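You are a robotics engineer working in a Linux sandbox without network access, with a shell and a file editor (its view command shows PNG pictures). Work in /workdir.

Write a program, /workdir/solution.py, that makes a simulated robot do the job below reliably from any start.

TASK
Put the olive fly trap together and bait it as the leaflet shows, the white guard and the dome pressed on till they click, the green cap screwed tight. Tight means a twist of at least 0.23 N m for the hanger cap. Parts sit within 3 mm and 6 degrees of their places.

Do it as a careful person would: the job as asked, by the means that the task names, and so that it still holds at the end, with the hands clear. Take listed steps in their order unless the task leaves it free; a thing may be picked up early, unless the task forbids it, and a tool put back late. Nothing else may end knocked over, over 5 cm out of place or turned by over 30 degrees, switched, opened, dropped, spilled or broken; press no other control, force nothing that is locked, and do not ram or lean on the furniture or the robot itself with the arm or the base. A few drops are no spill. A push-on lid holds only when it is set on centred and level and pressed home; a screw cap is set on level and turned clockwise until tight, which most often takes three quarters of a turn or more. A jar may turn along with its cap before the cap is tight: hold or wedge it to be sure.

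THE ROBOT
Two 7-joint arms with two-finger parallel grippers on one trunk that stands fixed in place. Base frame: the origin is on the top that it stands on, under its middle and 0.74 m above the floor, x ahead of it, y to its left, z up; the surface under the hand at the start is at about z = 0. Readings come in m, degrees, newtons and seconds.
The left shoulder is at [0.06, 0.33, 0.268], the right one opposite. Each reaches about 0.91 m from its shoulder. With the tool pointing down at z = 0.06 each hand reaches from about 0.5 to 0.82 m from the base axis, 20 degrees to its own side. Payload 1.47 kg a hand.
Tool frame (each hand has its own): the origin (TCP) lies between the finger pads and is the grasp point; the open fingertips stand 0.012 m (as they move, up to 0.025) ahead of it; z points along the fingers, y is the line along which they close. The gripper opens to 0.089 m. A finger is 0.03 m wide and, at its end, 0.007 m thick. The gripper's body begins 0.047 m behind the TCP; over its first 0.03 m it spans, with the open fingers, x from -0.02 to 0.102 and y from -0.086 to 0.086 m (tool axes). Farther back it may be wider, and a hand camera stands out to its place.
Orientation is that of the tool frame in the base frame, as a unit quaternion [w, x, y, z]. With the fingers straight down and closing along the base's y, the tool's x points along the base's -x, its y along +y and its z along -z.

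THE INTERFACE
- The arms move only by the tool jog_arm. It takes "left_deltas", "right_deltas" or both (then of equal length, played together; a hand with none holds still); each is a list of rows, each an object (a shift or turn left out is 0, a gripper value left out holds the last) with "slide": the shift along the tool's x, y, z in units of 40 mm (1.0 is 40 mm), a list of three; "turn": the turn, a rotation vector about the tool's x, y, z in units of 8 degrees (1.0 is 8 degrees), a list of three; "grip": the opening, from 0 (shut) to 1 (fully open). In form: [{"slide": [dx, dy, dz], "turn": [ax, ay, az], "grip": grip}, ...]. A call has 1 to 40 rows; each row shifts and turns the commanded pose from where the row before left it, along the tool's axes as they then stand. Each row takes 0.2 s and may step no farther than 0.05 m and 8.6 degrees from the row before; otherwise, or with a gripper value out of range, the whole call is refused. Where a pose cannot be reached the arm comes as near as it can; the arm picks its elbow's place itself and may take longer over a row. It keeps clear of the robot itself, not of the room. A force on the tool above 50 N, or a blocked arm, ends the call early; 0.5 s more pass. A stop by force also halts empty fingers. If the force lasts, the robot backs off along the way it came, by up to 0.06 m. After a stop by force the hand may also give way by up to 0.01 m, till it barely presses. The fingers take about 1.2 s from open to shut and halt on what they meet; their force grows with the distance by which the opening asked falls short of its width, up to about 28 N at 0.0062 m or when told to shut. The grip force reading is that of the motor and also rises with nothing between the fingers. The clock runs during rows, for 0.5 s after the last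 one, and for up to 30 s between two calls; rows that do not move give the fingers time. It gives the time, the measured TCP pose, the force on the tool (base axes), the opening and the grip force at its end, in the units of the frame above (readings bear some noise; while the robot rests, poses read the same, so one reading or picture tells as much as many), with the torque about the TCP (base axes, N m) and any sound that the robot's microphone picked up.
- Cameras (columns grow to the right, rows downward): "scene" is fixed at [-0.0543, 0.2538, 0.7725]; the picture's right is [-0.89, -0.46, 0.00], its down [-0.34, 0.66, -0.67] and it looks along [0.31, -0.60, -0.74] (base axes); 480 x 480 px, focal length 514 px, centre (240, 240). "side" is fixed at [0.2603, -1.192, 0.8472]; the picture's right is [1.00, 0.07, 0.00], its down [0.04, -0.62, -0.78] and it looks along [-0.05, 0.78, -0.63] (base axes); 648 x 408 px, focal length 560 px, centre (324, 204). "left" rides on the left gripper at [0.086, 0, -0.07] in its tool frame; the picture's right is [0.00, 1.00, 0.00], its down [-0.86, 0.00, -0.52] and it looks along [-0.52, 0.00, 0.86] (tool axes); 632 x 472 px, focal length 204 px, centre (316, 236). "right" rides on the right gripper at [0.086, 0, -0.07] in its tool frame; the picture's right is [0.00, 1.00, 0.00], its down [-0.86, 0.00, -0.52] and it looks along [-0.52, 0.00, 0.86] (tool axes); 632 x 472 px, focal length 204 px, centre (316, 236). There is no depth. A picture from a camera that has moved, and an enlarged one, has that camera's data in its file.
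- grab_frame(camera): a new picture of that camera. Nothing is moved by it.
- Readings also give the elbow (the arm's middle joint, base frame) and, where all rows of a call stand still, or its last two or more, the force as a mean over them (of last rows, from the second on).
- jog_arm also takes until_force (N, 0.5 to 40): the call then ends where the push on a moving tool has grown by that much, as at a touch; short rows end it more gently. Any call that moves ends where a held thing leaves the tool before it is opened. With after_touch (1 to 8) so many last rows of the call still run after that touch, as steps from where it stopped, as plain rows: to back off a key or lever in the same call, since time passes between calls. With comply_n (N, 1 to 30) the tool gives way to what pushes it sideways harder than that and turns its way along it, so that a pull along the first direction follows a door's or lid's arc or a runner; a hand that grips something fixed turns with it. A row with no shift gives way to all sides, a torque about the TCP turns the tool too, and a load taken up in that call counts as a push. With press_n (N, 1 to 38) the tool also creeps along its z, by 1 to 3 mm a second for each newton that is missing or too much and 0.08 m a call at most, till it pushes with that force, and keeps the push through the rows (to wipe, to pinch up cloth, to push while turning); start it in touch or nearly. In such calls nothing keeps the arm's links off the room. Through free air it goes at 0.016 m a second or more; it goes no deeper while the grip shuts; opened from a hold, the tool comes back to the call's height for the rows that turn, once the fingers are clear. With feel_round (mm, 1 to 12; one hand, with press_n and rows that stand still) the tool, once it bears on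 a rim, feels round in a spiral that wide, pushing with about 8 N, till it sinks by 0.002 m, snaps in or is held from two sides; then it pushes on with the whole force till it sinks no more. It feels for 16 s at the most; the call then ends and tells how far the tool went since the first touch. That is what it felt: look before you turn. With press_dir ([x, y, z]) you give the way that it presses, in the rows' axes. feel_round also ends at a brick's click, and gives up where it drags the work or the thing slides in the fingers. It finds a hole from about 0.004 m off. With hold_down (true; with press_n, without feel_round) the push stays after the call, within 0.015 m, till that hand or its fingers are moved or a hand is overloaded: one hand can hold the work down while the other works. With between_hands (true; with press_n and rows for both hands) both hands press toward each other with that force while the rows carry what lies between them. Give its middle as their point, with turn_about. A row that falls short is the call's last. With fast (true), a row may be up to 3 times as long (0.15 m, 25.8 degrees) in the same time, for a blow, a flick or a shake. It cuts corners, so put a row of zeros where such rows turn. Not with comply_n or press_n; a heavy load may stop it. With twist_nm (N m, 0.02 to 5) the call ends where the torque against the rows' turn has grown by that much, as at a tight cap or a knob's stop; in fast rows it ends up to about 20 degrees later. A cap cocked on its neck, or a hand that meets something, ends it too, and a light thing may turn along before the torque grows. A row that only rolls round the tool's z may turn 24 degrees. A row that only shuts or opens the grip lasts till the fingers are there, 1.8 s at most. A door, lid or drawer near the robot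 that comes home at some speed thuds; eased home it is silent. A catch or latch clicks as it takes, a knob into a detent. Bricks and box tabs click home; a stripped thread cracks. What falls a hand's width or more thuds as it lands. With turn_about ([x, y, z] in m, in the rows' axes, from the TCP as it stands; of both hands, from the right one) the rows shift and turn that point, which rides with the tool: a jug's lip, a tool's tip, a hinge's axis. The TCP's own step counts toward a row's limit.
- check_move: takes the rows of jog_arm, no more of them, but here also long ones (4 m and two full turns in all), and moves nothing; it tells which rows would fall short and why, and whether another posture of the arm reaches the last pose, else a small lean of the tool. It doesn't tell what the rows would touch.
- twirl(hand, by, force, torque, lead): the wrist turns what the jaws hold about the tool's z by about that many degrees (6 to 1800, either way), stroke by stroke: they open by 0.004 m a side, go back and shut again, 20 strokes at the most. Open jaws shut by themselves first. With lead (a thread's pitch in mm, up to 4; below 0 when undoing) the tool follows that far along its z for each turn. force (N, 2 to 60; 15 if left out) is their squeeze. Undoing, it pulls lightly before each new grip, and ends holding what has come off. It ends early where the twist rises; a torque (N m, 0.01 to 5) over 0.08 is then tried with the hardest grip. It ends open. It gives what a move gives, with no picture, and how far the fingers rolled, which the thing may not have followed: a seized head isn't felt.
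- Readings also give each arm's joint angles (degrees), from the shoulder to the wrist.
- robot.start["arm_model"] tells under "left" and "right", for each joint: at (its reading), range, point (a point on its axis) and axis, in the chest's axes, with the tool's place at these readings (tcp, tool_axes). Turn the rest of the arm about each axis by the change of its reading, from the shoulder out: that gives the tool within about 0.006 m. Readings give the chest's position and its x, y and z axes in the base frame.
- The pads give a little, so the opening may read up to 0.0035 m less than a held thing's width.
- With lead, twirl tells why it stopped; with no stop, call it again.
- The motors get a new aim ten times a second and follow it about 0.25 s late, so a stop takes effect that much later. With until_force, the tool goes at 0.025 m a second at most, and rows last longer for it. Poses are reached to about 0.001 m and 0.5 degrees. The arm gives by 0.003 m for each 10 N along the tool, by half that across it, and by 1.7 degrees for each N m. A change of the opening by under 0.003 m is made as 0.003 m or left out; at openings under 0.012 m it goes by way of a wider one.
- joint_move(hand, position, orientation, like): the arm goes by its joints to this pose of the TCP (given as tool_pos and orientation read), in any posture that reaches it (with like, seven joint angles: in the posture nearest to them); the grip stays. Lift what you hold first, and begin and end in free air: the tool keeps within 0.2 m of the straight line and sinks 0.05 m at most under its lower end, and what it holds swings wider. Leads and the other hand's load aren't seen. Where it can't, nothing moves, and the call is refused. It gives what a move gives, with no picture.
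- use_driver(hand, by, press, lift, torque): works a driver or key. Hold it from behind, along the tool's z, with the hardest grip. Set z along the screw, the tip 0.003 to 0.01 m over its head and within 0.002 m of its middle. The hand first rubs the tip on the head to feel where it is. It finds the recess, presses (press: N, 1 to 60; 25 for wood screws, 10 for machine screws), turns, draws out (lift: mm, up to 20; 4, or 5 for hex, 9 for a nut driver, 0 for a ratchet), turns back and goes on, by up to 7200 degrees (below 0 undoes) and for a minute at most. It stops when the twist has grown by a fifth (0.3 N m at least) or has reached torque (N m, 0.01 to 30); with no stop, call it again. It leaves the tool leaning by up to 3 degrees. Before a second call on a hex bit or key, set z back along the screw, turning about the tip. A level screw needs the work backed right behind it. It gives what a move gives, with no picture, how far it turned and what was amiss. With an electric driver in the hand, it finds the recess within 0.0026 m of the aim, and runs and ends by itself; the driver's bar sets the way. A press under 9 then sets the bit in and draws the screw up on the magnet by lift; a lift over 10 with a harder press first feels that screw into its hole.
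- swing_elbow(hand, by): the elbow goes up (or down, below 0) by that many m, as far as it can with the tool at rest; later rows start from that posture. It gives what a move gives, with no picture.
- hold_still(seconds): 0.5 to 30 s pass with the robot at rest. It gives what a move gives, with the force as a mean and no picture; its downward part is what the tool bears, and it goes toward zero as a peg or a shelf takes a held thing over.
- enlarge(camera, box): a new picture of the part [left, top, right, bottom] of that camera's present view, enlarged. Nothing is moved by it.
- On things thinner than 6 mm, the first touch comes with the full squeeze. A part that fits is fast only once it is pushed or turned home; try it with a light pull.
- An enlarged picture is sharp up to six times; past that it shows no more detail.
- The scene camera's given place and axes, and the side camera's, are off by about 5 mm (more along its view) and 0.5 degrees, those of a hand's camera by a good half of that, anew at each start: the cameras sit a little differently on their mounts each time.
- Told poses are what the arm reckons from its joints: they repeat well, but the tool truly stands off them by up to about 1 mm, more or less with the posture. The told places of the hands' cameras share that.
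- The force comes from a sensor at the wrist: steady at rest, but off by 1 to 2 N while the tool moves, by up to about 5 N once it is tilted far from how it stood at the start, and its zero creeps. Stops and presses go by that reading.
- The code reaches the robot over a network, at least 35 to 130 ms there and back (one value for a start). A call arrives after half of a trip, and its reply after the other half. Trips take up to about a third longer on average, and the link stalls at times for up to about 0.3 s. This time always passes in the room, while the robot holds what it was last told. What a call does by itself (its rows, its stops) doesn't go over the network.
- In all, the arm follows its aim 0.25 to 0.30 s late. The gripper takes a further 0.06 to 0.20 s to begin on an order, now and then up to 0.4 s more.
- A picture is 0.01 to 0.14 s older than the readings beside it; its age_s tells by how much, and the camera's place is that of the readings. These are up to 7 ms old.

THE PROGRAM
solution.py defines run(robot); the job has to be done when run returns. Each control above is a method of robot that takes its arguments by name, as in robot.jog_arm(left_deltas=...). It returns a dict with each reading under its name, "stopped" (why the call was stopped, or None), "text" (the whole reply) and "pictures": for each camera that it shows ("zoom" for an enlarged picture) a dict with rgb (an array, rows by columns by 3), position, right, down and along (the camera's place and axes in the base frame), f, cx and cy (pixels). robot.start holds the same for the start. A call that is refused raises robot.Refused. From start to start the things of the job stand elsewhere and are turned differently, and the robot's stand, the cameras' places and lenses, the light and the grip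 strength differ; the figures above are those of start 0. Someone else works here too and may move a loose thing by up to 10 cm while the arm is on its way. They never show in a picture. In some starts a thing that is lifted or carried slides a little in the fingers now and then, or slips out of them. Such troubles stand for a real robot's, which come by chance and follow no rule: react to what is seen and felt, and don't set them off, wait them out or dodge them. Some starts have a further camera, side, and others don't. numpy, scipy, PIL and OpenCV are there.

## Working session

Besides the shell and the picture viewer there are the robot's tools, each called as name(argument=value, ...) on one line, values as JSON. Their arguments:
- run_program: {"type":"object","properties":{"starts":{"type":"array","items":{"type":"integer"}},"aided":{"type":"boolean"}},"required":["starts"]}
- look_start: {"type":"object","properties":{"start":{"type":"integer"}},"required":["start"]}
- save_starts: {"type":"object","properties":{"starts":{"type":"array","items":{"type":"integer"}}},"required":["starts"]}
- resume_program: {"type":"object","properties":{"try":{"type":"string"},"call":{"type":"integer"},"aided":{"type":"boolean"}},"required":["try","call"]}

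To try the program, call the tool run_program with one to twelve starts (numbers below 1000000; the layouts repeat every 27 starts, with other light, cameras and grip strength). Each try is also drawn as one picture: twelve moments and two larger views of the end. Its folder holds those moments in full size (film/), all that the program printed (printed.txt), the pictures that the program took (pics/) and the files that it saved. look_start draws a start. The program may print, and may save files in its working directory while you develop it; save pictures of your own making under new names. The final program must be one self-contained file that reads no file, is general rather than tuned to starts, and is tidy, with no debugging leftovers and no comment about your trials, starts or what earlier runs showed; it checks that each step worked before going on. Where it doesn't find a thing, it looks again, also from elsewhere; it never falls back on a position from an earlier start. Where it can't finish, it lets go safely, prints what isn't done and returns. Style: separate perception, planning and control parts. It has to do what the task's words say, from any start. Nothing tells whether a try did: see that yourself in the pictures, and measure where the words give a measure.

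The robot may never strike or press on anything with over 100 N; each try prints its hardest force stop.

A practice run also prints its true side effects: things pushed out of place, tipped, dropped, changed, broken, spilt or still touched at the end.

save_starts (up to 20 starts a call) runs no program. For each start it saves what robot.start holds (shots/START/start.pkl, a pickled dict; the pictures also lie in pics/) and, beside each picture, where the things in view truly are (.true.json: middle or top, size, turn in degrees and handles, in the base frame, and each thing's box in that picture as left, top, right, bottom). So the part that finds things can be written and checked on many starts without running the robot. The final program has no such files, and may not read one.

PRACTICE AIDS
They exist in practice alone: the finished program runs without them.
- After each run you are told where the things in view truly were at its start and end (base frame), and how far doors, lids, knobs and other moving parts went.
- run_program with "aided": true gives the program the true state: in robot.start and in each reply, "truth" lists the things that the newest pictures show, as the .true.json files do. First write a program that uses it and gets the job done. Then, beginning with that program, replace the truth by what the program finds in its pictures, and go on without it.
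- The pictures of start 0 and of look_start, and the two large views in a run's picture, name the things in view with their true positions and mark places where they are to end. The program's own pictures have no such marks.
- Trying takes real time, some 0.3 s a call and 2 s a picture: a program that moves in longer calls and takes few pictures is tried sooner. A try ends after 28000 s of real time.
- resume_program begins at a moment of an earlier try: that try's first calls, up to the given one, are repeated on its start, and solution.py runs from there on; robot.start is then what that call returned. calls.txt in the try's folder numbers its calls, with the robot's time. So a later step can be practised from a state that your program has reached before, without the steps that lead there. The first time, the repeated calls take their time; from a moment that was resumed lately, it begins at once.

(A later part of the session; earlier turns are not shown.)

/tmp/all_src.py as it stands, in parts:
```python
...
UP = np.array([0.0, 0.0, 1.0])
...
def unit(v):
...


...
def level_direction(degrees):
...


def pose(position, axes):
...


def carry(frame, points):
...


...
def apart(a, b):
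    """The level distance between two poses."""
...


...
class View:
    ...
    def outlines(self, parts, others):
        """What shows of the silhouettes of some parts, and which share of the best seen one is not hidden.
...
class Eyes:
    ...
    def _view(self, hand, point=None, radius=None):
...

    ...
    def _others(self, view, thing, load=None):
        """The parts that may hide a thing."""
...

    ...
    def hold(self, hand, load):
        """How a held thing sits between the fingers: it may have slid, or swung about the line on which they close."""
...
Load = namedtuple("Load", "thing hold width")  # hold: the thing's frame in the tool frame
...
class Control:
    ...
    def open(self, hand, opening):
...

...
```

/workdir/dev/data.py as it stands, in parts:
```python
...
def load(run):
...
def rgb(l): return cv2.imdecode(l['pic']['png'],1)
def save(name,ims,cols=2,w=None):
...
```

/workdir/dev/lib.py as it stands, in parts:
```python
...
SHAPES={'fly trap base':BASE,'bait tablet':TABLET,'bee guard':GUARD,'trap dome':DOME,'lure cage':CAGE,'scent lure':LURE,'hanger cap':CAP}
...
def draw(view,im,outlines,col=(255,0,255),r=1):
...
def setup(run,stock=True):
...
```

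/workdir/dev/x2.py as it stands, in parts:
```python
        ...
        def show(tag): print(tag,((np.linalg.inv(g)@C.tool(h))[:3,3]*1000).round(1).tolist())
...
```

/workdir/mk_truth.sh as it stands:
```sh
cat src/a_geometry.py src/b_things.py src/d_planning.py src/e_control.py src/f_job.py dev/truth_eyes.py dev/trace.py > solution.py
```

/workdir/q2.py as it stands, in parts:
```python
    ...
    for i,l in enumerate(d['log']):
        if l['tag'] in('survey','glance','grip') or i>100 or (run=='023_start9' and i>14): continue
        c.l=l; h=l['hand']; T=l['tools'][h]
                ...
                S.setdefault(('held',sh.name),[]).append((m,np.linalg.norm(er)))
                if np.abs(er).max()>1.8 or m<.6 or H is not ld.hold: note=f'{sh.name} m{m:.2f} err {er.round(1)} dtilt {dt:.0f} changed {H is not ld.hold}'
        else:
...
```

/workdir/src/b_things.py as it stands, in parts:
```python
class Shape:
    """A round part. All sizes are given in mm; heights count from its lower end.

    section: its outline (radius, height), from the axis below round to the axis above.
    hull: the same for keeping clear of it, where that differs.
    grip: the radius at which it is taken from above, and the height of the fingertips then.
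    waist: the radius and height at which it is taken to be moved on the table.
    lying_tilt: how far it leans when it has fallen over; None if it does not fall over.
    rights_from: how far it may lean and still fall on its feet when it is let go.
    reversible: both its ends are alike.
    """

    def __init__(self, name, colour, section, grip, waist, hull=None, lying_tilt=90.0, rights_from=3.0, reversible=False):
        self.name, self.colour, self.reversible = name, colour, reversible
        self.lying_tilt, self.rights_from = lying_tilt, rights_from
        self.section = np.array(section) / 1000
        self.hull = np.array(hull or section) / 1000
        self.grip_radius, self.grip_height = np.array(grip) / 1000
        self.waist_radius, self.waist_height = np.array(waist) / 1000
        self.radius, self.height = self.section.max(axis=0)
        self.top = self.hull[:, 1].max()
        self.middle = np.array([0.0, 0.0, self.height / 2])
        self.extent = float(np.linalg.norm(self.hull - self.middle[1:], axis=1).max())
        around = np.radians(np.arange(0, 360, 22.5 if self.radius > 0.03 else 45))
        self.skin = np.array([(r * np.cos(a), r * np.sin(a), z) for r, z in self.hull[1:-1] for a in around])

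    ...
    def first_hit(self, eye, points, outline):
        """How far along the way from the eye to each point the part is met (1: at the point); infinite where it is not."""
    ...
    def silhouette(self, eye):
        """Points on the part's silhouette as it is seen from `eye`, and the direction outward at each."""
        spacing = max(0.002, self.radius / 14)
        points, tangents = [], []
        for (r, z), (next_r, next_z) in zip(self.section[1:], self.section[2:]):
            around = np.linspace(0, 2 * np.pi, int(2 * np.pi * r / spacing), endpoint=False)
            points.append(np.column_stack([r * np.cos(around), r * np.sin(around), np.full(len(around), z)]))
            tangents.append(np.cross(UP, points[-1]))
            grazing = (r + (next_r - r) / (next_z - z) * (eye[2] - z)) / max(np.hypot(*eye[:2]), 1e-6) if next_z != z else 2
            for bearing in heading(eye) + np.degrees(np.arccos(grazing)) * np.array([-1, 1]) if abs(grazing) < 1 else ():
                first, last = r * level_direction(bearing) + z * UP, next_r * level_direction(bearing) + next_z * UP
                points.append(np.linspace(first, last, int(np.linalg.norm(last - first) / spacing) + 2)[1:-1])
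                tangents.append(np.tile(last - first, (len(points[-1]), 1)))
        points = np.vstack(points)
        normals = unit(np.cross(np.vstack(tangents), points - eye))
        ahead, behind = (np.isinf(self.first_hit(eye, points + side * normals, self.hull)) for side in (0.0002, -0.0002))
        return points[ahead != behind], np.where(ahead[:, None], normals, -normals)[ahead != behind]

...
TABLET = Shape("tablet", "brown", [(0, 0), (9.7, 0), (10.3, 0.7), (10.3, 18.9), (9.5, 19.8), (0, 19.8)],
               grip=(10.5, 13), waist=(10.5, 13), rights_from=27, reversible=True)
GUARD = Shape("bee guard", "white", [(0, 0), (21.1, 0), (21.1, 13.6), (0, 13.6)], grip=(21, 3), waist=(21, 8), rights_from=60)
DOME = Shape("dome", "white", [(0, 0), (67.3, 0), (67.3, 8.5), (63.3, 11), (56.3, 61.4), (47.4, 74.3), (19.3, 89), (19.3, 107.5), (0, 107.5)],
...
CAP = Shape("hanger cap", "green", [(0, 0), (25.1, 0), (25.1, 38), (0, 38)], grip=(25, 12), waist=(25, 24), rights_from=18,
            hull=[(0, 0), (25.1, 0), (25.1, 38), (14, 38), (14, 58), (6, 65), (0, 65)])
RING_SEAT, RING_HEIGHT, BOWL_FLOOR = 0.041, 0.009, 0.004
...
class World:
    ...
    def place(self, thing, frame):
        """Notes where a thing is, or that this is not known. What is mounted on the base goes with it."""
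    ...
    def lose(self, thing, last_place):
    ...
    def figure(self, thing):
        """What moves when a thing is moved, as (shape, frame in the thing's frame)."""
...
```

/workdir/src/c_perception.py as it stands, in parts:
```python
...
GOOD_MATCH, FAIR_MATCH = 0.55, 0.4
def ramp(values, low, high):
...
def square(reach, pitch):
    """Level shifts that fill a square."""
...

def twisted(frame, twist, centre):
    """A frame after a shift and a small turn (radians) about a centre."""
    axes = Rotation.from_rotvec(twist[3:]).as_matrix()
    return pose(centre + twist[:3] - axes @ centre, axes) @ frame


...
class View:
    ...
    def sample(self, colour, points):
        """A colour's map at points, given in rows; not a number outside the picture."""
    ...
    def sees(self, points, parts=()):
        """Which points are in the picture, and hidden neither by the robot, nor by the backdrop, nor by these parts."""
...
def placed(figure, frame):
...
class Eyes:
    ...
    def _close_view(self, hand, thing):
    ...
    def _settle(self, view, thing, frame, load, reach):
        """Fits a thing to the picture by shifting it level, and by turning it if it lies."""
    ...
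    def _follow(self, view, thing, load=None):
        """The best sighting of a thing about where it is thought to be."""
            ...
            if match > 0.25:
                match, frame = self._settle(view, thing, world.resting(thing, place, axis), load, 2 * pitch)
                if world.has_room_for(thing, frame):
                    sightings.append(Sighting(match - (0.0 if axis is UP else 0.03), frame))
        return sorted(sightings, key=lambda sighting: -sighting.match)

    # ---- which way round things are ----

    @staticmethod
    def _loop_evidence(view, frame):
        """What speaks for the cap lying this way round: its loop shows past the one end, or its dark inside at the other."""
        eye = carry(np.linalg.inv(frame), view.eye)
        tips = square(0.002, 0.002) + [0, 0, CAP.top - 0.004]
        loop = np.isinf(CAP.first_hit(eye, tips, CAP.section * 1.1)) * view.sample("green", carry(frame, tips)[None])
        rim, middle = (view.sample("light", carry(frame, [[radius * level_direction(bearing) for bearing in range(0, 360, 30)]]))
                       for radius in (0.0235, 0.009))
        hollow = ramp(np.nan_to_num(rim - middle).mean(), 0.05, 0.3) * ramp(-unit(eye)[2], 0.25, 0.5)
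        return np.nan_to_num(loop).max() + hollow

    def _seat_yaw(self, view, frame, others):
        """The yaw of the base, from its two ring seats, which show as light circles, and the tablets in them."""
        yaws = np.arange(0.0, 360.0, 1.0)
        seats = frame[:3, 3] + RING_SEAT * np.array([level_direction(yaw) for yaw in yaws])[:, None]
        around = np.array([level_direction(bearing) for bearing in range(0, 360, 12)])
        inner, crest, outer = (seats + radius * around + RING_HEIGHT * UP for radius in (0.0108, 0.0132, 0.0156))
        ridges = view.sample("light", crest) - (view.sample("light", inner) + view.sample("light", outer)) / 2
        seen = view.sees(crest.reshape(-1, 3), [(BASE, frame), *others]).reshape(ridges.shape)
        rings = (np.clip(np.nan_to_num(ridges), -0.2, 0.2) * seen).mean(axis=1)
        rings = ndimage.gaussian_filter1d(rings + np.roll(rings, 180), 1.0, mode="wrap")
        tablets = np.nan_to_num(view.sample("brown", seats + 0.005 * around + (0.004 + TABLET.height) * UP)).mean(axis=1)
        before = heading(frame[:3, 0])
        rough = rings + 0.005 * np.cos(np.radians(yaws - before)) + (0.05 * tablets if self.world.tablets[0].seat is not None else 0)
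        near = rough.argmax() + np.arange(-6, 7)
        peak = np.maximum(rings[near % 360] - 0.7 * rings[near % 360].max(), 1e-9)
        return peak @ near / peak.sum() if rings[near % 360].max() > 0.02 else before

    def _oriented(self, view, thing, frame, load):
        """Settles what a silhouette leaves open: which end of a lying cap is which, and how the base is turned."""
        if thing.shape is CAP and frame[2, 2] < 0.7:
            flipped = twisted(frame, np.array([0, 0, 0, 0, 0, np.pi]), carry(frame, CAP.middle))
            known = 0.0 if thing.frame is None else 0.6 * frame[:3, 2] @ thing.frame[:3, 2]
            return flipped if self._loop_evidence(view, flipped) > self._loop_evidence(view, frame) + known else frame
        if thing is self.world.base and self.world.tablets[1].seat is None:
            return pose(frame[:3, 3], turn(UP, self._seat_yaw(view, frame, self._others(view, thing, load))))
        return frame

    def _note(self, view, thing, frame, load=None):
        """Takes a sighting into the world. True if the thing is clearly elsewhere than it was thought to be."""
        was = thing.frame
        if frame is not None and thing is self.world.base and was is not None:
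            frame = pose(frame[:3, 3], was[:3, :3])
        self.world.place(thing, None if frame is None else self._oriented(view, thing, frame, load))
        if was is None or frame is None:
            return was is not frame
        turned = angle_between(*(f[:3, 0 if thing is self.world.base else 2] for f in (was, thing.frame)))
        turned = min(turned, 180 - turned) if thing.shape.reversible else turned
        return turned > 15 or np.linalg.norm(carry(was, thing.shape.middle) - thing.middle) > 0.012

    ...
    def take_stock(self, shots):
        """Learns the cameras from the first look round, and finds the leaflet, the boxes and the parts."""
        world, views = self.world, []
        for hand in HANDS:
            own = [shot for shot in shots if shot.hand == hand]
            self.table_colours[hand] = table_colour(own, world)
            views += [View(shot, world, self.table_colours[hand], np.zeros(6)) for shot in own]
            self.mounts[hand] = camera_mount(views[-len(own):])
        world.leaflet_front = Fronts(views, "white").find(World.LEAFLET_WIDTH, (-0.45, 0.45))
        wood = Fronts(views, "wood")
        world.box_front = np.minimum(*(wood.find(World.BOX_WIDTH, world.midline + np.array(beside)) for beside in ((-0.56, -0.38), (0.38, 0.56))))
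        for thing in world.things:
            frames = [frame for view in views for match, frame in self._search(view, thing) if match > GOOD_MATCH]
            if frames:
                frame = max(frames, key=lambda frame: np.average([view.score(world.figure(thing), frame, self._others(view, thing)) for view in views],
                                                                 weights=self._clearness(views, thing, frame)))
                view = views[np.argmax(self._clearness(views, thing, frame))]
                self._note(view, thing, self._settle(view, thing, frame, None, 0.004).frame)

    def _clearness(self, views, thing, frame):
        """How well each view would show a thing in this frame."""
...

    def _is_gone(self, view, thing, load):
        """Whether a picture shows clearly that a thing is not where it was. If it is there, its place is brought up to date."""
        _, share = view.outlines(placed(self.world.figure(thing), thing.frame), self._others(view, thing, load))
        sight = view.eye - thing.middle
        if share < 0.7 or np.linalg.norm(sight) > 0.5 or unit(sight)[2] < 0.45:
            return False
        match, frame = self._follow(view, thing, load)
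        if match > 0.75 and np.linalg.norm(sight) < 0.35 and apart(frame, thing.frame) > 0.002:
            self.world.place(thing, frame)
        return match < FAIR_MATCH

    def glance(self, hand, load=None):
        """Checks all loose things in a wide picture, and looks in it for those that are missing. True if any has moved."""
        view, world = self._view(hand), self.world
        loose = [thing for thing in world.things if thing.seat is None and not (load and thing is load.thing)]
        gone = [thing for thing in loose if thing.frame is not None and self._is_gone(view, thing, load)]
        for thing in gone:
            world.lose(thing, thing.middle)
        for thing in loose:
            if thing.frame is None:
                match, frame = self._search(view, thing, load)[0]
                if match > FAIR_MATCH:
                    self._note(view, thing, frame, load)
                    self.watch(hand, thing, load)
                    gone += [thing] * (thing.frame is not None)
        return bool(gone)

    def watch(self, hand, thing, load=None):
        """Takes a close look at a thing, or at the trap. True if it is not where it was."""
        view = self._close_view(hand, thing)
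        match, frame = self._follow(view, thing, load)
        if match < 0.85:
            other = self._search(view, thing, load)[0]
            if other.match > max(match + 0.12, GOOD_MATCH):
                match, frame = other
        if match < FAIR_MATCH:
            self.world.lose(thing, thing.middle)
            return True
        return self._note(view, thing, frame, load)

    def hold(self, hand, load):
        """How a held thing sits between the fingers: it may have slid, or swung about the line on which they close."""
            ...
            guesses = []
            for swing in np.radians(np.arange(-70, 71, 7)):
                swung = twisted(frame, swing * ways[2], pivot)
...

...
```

```bash
cd /workdir && cat > q3.py <<'E'
exec(open('dev/lib.py').read())
steps={6:(RING_SEAT,.004),7:(-RING_SEAT,.004),5:(0,.033),1:(0,.030),3:(0,.104),4:(0,.108),2:(0,.126)}
ims=[]
for a in sys.argv[1:]:
    run,i=a.split(':'); i=int(i)
    d,c,w,e,shots=setup(run,False); l=d['log'][i]; c.l=l; h=l['hand']; T=l['tools'][h]
    for k,th in enumerate(w.things):
        th.frame=None if l['frames'][k] is None else l['frames'][k].copy(); th.seat=pose([steps[k][0],0,steps[k][1]],np.eye(3)) if l['seated'][k] else None
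    th=w.things[l['load'][0]]; v=e._view(h); F=T@l['load'][1]; ld=Load(th,l['load'][1],l['openings'][h])
    t=[t for t in l['truth'] if SHAPES.get(t['name']) is th.shape]; print(t, carry(F,[0,0,th.shape.top/2]))
    o=v.outlines([(th.shape,F)],e._others(v,th))[0]; o2=v.outlines([(th.shape,T@e.hold(h,ld))],e._others(v,th))[0]
    ims.append(draw(v,draw(v,rgb(l).copy(),o,r=2),o2,(0,255,255),r=2))
    m=v.maps[th.shape.colour]; ims.append(draw(v,np.dstack([np.clip(m*100+128,0,255).astype(np.uint8)]*3).copy(),o,r=2))
save('c.png',ims,4,480)
E
python q3.py 021_start1:35 021_start2:25 023_start5:61 023_start9:10 021_start6:39 023_start3:13
```

```text
[{'name': 'bee guard', 'centre': [0.356, 0.277, 0.061], 'size': [0.042, 0.042, 0.014], 'yaw': 169.0, 'tilt': 0, 'foot_top_z': [0.054, 0.068]}] [0.3558992  0.27718296 0.06089873]
[{'name': 'bait tablet', 'centre': [0.178, -0.03, 0.014], 'size': [0.021, 0.021, 0.02], 'yaw': 14.0, 'tilt': 0, 'foot_top_z': [0.004, 0.024]}, {'name': 'bait tablet', 'centre': [0.399, 0.303, 0.01], 'size': [0.021, 0.021, 0.02], 'yaw': -113.0, 'tilt': 0, 'foot_top_z': [0.0, 0.02]}] [0.39904622 0.30537223 0.02422849]
[{'name': 'hanger cap', 'centre': [0.353, -0.444, 0.041], 'size': [0.05, 0.05, 0.065], 'yaw': 106.0, 'tilt': 90, 'foot_top_z': [0.015, 0.066]}] [ 0.35357925 -0.44434308  0.04052528]
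[{'name': 'fly trap base', 'centre': [0.438, -0.595, 0.067], 'size': [0.126, 0.126, 0.042], 'yaw': 142.0, 'tilt': 47, 'foot_top_z': [-0.009, 0.143]}] [ 0.43738778 -0.59597283  0.04530734]
[{'name': 'bait tablet', 'centre': [0.32, 0.165, 0.014], 'size': [0.021, 0.021, 0.02], 'yaw': 65.0, 'tilt': 0, 'foot_top_z': [0.004, 0.024]}, {'name': 'bait tablet', 'centre': [0.299, 0.088, 0.065], 'size': [0.021, 0.021, 0.02], 'yaw': -107.0, 'tilt': 0, 'foot_top_z': [0.055, 0.075]}] [0.29936801 0.0870598  0.06470148]
[{'name': 'bait tablet', 'centre': [0.242, 0.04, 0.062], 'size': [0.021, 0.021, 0.02], 'yaw': -50.0, 'tilt': 0, 'foot_top_z': [0.052, 0.072]}, {'name': 'bait tablet', 'centre': [0.159, -0.112, 0.01], 'size': [0.021, 0.021, 0.02], 'yaw': 118.0, 'tilt': 0, 'foot_top_z': [0.0, 0.02]}] [0.2418758  0.04000404 0.06430357]
```

View /workdir/v/c.png

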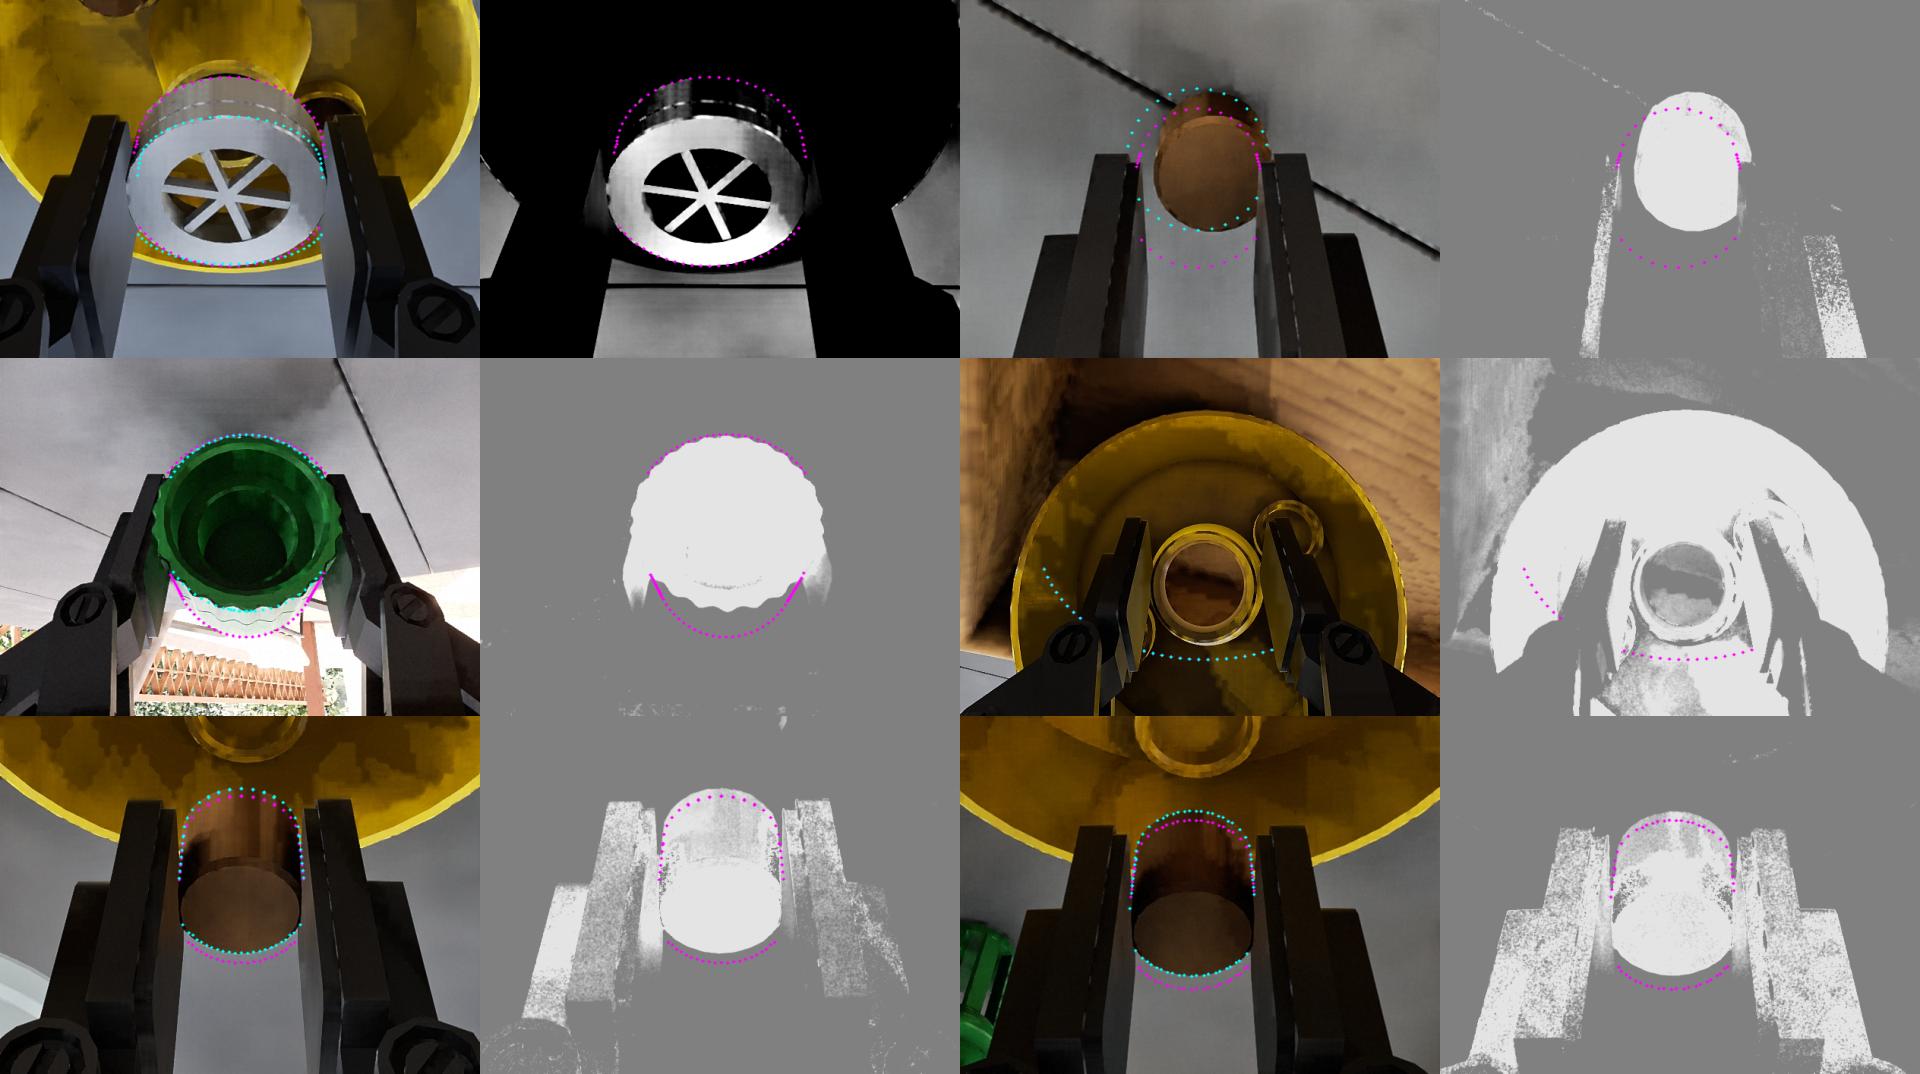

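```bash
cd /workdir && python - <<'E'
p='src/c_perception.py'; s=open(p).read()
def rep(a,b):
    global s
    assert s.count(a)==1,(s.count(a),a); s=s.replace(a,b)
rep('''for swing in np.radians(np.arange(-70, 71, 7)):''','''for swing in [0.0] if load.thing.shape in (TABLET, GUARD, CAP) else np.radians(np.arange(-70, 71, 7)):''')
rep('''        if match < FAIR_MATCH:
            self.world.lose(thing, thing.middle)
            return True
        return self._note(view, thing, frame, load)
''','''        if match > FAIR_MATCH:
            return self._note(view, thing, frame, load)
        if self._shown(view, thing, load) > 0.6:
            self.world.lose(thing, thing.middle)
        return thing.frame is None

    def refine(self, hand, thing):
        """Takes a last look at a thing between the open fingers, for a small correction."""
        match, frame = self._follow(self._close_view(hand, thing), thing)
        if match > GOOD_MATCH and apart(frame, thing.frame) < 0.006:
            self.world.place(thing, frame)
''')
rep('''    def _is_gone(self, view, thing, load):
        """Whether a picture shows clearly that a thing is not where it was. If it is there, its place is brought up to date."""
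        _, share = view.outlines(placed(self.world.figure(thing), thing.frame), self._others(view, thing, load))
        sight = view.eye - thing.middle
        if share < 0.7 or''','''    def _shown(self, view, thing, load):
        """The share of a thing's silhouette that a picture should show."""
        return view.outlines(placed(self.world.figure(thing), thing.frame), self._others(view, thing, load))[1]

    def _is_gone(self, view, thing, load):
        """Whether a picture shows clearly that a thing is not where it was. If it is there, its place is brought up to date."""
        sight = view.eye - thing.middle
        if self._shown(view, thing, load) < 0.7 or''')
open(p,'w').write(s)
E
sed -i "s/if np.abs(er).max()>1.8 or m<.6 or H is not ld.hold: note/if np.abs(er).max()>2.5: note/; s/(run=='023_start9' and i>14)/(run=='023_start9' and i>9) or (run=='021_start2' and i>71)/" q2.py
time python q2.py 2>&1 | cut -c1-170 | tail -80
```

```text
023_start0 64 sits scent lure True m0.59 base 0.2 y0.0
021_start1 33 watch bee guard m0.56 moved False 0.8 lean -0
021_start1 60 watch hanger cap m0.97 moved True 27.9 h-180 lean 34
021_start1 61 watch hanger cap m0.84 moved False 2.9 h1 lean 34
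021_start2 25 held tablet m0.12 err [  6.  -2. -13.] dtilt 0 changed False
023_start3 15 sits tablet True m0.44 base 0.8 y-0.5
023_start3 22 sits tablet True m0.57 base 1.7 y0.0
023_start3 43 trap base m0.53 moved False 0.7 y-5.1 lean 0
023_start4 42 watch lure cage m0.88 moved False 3.2 lean 40
023_start4 72 watch hanger cap m0.00 moved False 4.8 lean 0
023_start5 41 watch lure cage m-0.01 moved True 1.7 lean 20
023_start5 56 sits scent lure True m0.59 base 1.3 y0.0
023_start5 61 held hanger cap m0.57 err [-3.3  0.7  5.3] dtilt -0 changed True
021_start6 20 watch tablet m0.99 moved True 37.7 lean -0
021_start6 25 held tablet m0.75 err [ 1.2  0.4 -2.5] dtilt 0 changed False
021_start6 29 sits tablet True m0.55 base 0.8 y-1.0
021_start6 41 sits tablet True m0.50 base 1.2 y0.0
021_start6 47 trap base m0.53 moved False 0.7 y-6.9 lean -0
021_start6 83 watch scent lure m0.79 moved False 2.8 lean 40
021_start6 92 sits scent lure True m0.58 base 0.8 y0.0
021_start6 95 watch hanger cap m0.95 moved False 2.9 h0 lean 34
023_start7 72 watch hanger cap m0.52 moved False 1.0 lean 0
023_start8 30 watch bee guard m0.21 moved True MISSING lean 40
023_start8 71 watch hanger cap m0.21 moved True MISSING lean -0
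023_start11 11 trap base m0.02 moved True 4.1 y0.3 lean 0
023_start11 30 watch tablet m0.94 moved False 3.0 lean 40
023_start11 63 trap base m0.58 moved False 0.8 y5.3 lean 0
023_start11 65 trap base m0.58 moved False 0.3 y-5.2 lean 0
023_start11 96 watch hanger cap m0.54 moved False 0.5 lean 0
023_start11 98 watch hanger cap m0.00 moved False 2.8 lean 0
023_start11 100 watch hanger cap m0.00 moved False 2.6 lean 0
023_start12 20 sits tablet True m0.55 base 0.9 y-2.3
023_start12 40 watch bee guard m0.56 moved False 0.3 lean 0
023_start12 72 watch hanger cap m0.07 moved True 6.1 h-90 lean 34
023_start12 90 trap base m0.23 moved True MISSING lean 0
023_start13 10 held base m0.75 err [-5.   0.9 -1.5] dtilt -5 changed True
023_start13 11 trap base m0.03 moved True 0.3 y-0.9 lean 0
023_start13 27 trap base m0.71 moved False 0.0 y2.0 lean 0
023_start13 28 sits tablet False m0.00 base 1.0 y0.0
023_start13 31 watch bee guard m0.51 moved False 3.1 lean -0
023_start13 64 watch hanger cap m0.60 moved False 0.7 h0 lean 20
023_start29 93 watch hanger cap m0.58 moved False 0.6 lean -0
('held', 'base') 6 match [0.65 0.66 0.73] err [0.9 3.3 5.3]
('held', 'bee guard') 21 match [0.34 0.63 0.81] err [0.6 1.1 1.4]
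('held', 'dome') 16 match [0.83 0.88 0.93] err [0.7 1.1 1.4]
('held', 'hanger cap') 25 match [0.52 0.62 0.84] err [0.9 1.6 6.3]
('held', 'lure cage') 15 match [0.69 0.74 0.99] err [0.9 1.4 1.8]
('held', 'scent lure') 14 match [0.8  0.88 0.94] err [0.6 0.9 1.1]
('held', 'tablet') 41 match [0.12 0.64 0.84] err [ 0.8  1.4 14.4]
('sits', 'bee guard') 13 match [0.75 0.8  0.97] err [0.1 0.2 0.3]
('sits', 'dome') 13 match [0.97 0.98 1.  ] err [0. 0. 0.]
('sits', 'hanger cap') 9 match [0.91 0.96 1.  ] err [0.2 0.3 0.5]
('sits', 'lure cage') 13 match [1. 1. 1.] err [0.6 1.1 1.2]
('sits', 'scent lure') 13 match [0.58 0.59 0.6 ] err [0.9 1.8 2.3]
('sits', 'tablet') 26 match [0.   0.52 0.74] err [ 0.6  1.7 99. ]
('trap', 'domed') 36 match [0.23 0.98 0.99] err [ 0.4  1.2 99. ]
('trap', 'open') 140 match [0.02 0.65 0.86] err [0.6 1.  4.1]
('watch', 'base') 14 match [0.71 0.73 0.83] err [1.  1.9 2.1]
('watch', 'bee guard') 34 match [0.21 0.57 0.85] err [ 0.4  1.4 99. ]
('watch', 'dome') 32 match [0.7  0.78 0.96] err [0.6 1.5 1.6]
('watch', 'hanger cap') 66 match [0.   0.56 0.98] err [ 0.7  2.7 99. ]
('watch', 'lure cage') 31 match [-0.01  0.99  1.  ] err [0.7 1.7 3.2]
('watch', 'scent lure') 28 match [0.79 1.   1.  ] err [0.6 0.9 2.8]
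('watch', 'tablet') 85 match [0.81 0.93 0.99] err [ 0.6  1.2 37.7]
('yaw', False) 76 match [1. 1. 1.] err [0.2 0.8 1.2]
('yaw', True) 29 match [1. 1. 1.] err [0.3 1.  2. ]
real	1m41.704s
user	1m50.744s
sys	0m3.753s
```

View /workdir/v/b0.png

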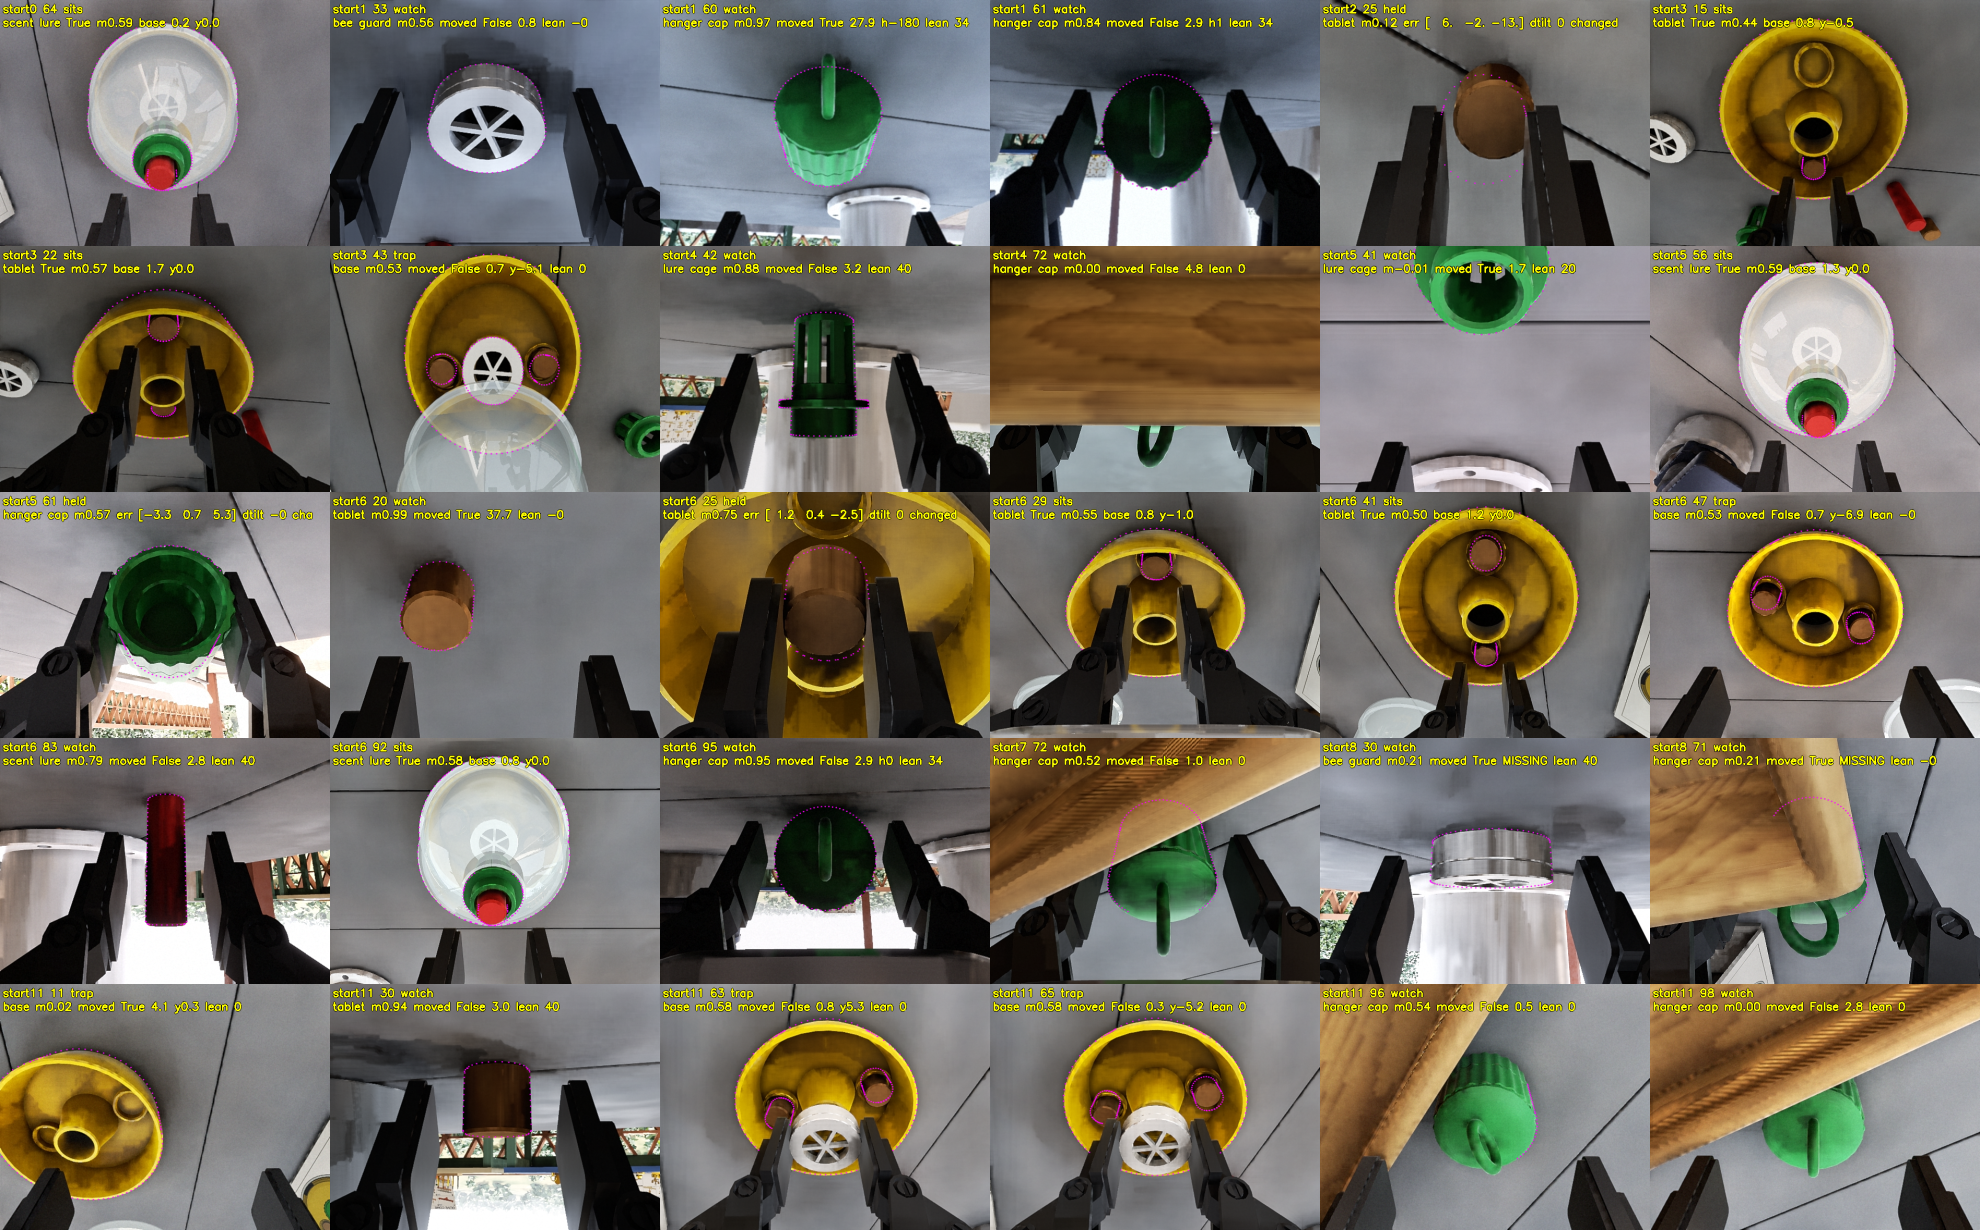

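View /workdir/v/b1.png

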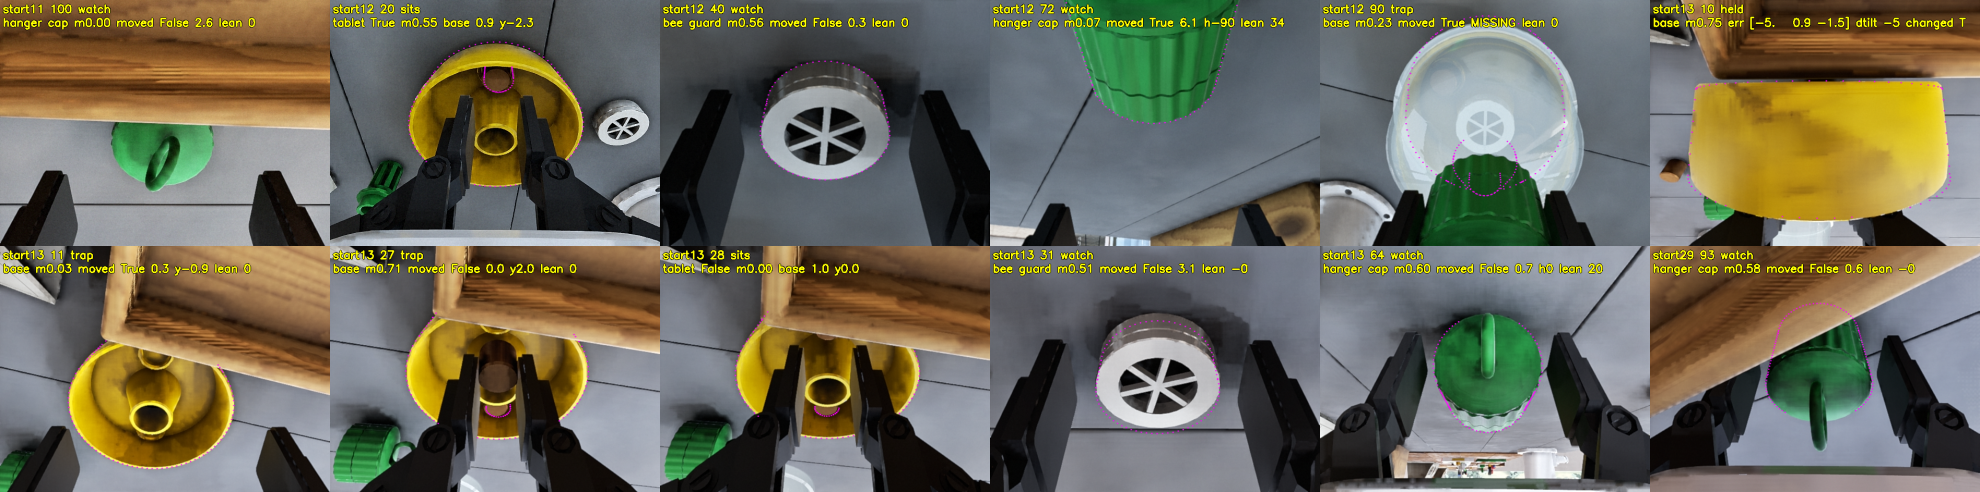

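```bash
cd /workdir && python - <<'E'
p='src/b_things.py'; s=open(p).read()
def rep(a,b):
    global s
    assert s.count(a)==1,(s.count(a),a); s=s.replace(a,b)
rep('''    hull: the same for keeping clear of it, where that differs.
''','''    hull: the same for keeping clear of it, where that differs.
    face: the same for the part of it that stands out in pictures, where that differs.
''')
rep('''hull=None, lying_tilt=90.0''','''hull=None, face=None, lying_tilt=90.0''')
rep('''        self.hull = np.array(hull or section) / 1000
''','''        self.hull = np.array(hull or section) / 1000
        self.face = np.array(face or hull or section) / 1000
''')
rep('''        points, tangents = [], []
        for (r, z), (next_r, next_z) in zip(self.section[1:], self.section[2:]):''','''        corners, points, tangents = self.face[self.face[:, 1] <= self.height], [], []
        for (r, z), (next_r, next_z) in zip(corners[1:], corners[2:]):''')
rep('''side * normals, self.hull)) for side''','''side * normals, self.face)) for side''')
rep('''grip=(21, 3), waist=(21, 8), rights_from=60)''','''grip=(21, 3), waist=(21, 8), rights_from=60,
              face=[(0, 13), (21.1, 13), (21.1, 13.6), (0, 13.6)])''')
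open(p,'w').write(s)
p='src/c_perception.py'; s=open(p).read()
a=s.index('    @staticmethod\n    def _loop_evidence'); b=s.index('    def _seat_yaw')
s=s[:a]+'''    @staticmethod
    def _loop_evidence(view, frame):
        """What speaks for the cap lying this way round: its loop shows past the one end, or its dark hollow at the other."""
        eye, tips = carry(np.linalg.inv(frame), view.eye), square(0.002, 0.002) + [0, 0, CAP.top - 0.004]
        loop = np.isinf(CAP.first_hit(eye, tips, CAP.section * 1.1)) * view.sample("green", carry(frame, tips)[None])
        rim, middle = (view.sample("light", carry(frame, [circle(radius, 30)])) for radius in (0.0235, 0.009))
        hollow = ramp(np.nan_to_num(rim - middle).mean(), 0.05, 0.3) * ramp(-unit(eye)[2], 0.25, 0.5)
        return (np.nan_to_num(loop).max() + 0.5 * hollow) * view.sees(carry(frame, [CAP.middle]))[0]

'''+s[b:]
rep('''        seats = frame[:3, 3] + RING_SEAT * np.array([level_direction(yaw) for yaw in yaws])[:, None]
        around = np.array([level_direction(bearing) for bearing in range(0, 360, 12)])
        inner, crest, outer = (seats + radius * around + RING_HEIGHT * UP''','''        seats = frame[:3, 3] + circle(RING_SEAT, 1)[:, None]
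        inner, crest, outer = (seats + circle(radius, 12) + RING_HEIGHT * UP''')
rep('''seats + 0.005 * around + (0.004 + TABLET.height) * UP''','''seats + circle(0.005, 12) + (BOWL_FLOOR + TABLET.height) * UP''')
rep('''def twisted(''','''def circle(radius, degrees):
    """Level shifts that go round a circle in steps of so many degrees."""
    return radius * np.array([level_direction(bearing) for bearing in range(0, 360, degrees)])


def twisted(''')
rep('''    def _oriented(self, view, thing, frame, load):''','''    def _oriented(self, views, thing, frame, load):''')
rep('''            return flipped if self._loop_evidence(view, flipped) > self._loop_evidence(view, frame) + known else frame''',
'''            return flipped if sum(self._loop_evidence(view, flipped) - self._loop_evidence(view, frame) for view in views) > known else frame''')
rep('''self._seat_yaw(view, frame, self._others(view, thing, load))''','''self._seat_yaw(views[0], frame, self._others(views[0], thing, load))''')
rep('''    def _note(self, view, thing, frame, load=None):
        """Takes a sighting into the world. True if the thing is clearly elsewhere than it was thought to be."""
        was = thing.frame
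        if frame is not None and thing is self.world.base and was is not None:
            frame = pose(frame[:3, 3], was[:3, :3])
        self.world.place(thing, None if frame is None else self._oriented(view, thing, frame, load))
        if was is None or frame is None:
            return was is not frame
''','''    def _note(self, views, thing, frame, load=None):
        """Takes a sighting into the world; the clearest view comes first. True if the thing is not where it was thought to be."""
        was = thing.frame
        if thing is self.world.base and was is not None:
            frame = pose(frame[:3, 3], was[:3, :3])
        self.world.place(thing, self._oriented(views, thing, frame, load))
        if was is None:
            return True
''')
rep('''                view = views[np.argmax(self._clearness(views, thing, frame))]
                self._note(view, thing, self._settle(view, thing, frame, None, 0.004).frame)''','''                ranked = [views[i] for i in np.argsort(-self._clearness(views, thing, frame))]
                self._note(ranked, thing, self._settle(ranked[0], thing, frame, None, 0.004).frame)''')
s=s.replace('self._note(view,','self._note([view],')
open(p,'w').write(s)
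E
grep -n "cap" runs/023_start12/printed.txt | head; grep -n " insert" runs/023_start12/printed.txt | tail -12 | cut -c1-200
(python q1.py > /tmp/q1.txt 2>&1 &) ; python q2.py 2>&1 | cut -c1-170 | grep -i "guard\|h-\?1[0-9][0-9]"; sleep 200; cat /tmp/q1.txt | grep start | cut -c1-220
```

```text
180:   in hand hanger cap [-0.2  0.6 -0.2] tilt 90 expected 89.9
192:hanger cap: it is not where it was
203:   in hand hanger cap [ 0.  -0.7  0.1] tilt 1 expected 0.1
217:   in hand hanger cap [-0.  -0.   0.2] tilt 0 expected 0.1
223:   392.3 r open<let_go<regrip_cap       p[273.6, 191.1, 165.7] y-209 l  0 w61.2 F[0.4, 0.0, 0.7] Tz0.01 q3 4 q7 98  
224:   393.2 r regrip_cap<screw_tight       p[273.6, 189.5, 164.7] y-209 l  0 w61.2 F[0.5, -0.4, 0.7] Tz0.00 q3 4 q7 97  
225:   395.6 r roll<regrip_cap<screw_tight  p[273.8, 189.6, 165.6] y -11 l -0 w61.2 F[0.5, -0.5, 0.5] Tz0.00 q3 35 q7 -91  
226:   396.4 r feel_down<regrip_cap<screw_tight p[273.9, 191.1, 163.1] y -11 l -0 w61.2 F[0.2, -0.4, 0.7] Tz0.00 q3 34 q7 -91  
227:   398.4 r shut<regrip_cap<screw_tight  p[273.5, 190.7, 163.3] y -11 l  0 w50.0 F[0.9, 0.1, 0.9] Tz0.00 q3 34 q7 -90  
229:   403.5 r open<let_go<regrip_cap       p[273.2, 193.4, 161.4] y-202 l -0 w61.2 F[0.5, -0.5, 0.6] Tz0.01 q3 6 q7 91  
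70:   134.5 r insert                       p[270.5, 219.2, 56.6] y -87 l  0 w20.4 F[0.3, -0.3, 0.0] Tz0.00 q3 10 q7 -19  
023_start8 29 watch bee guard m0.96 moved False 2.9 lean 40
023_start8 30 watch bee guard m0.55 moved False 5.4 lean 40
('held', 'bee guard') 21 match [0.6  0.63 0.67] err [0.6 1.1 1.4]
('sits', 'bee guard') 13 match [0.85 0.85 0.91] err [0.1 0.3 0.3]
('watch', 'bee guard') 34 match [0.55 0.86 0.97] err [0.6 1.6 5.4]
023_start0 21s base 0.2 y0.7 | dome 1.4 | hanger 1.5 h4 | lure c 0.6 | scent  0.8 | bee gu 1.0 | tablet 1.3 | tablet 1.9
021_start1 22s base 1.4 y0.8 | dome 1.6 | hanger 1.0 h-1 | lure c 1.8 | scent  0.4 | bee gu 0.2 | tablet 1.4 | tablet 1.8
021_start2 21s base 1.6 y-0.5 | dome 2.1 | hanger 2.0 h-5 | lure c 1.0 | scent  0.9 | bee gu 0.4 | tablet 2.2 | tablet 0.9
023_start3 23s base 1.3 y-0.5 | dome 2.2 | hanger 2.1 h4 | lure c 1.6 | scent  1.0 | bee gu 1.6 | tablet 1.2 | tablet 0.3
023_start4 21s base 1.8 y1.4 | dome 1.9 | hanger 0.7 h3 | lure c 0.7 | scent  1.5 | bee gu 1.0 | tablet 1.4 | tablet 0.8
023_start5 19s base 3.7 y-4.4 | dome 3.2 | hanger 0.9 h-3 | lure c 0.6 | scent  0.9 | bee gu 2.2 | tablet 0.9 | tablet 2.4
021_start6 21s base 2.7 y0.4 | dome 0.9 | hanger 1.0 h1 | lure c 2.6 | scent  2.3 | bee gu 0.5 | tablet 1.5 | tablet 3.1
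023_start7 23s base 2.2 y-1.1 | dome 1.0 | hanger 2.0 h-2 | lure c 1.2 | scent  0.5 | bee gu 0.4 | tablet 1.5 | tablet 0.9
023_start8 22s base 0.6 y-0.1 | dome 1.3 | hanger 0.6 h0 | lure c 2.4 | scent  1.1 | bee gu 0.5 | tablet 0.5 | tablet 1.1
023_start9 21s base 3.0 y-27.0 | dome 3.9 | hanger 3.5 h1 | lure c 1.8 | scent  2.5 | bee gu 2.4 | tablet 2.7 | tablet 2.9
023_start10 23s base 0.9 y-35.5 | dome 1.0 | hanger 0.7 h0 | lure c 1.0 | scent  0.9 | bee gu 0.2 | tablet 0.6 | tablet 1.1
023_start11 19s base 1.3 y2.4 | dome 1.7 | hanger 0.6 h4 | lure c 0.8 | scent  0.6 | bee gu 0.3 | tablet 1.2 | tablet 1.2
023_start12 20s base 1.2 y-0.4 | dome 0.4 | hanger 0.4 h-0 | lure c 0.9 | scent  1.1 | bee gu 0.5 | tablet 0.2 | tablet 0.9
023_start13 19s base 2.0 y-0.6 | dome 0.8 | hanger 9.2 TILT(0/90) | lure c 1.0 | scent  0.5 | bee gu 1.8 | tablet 0.2 | tablet 1.3
```

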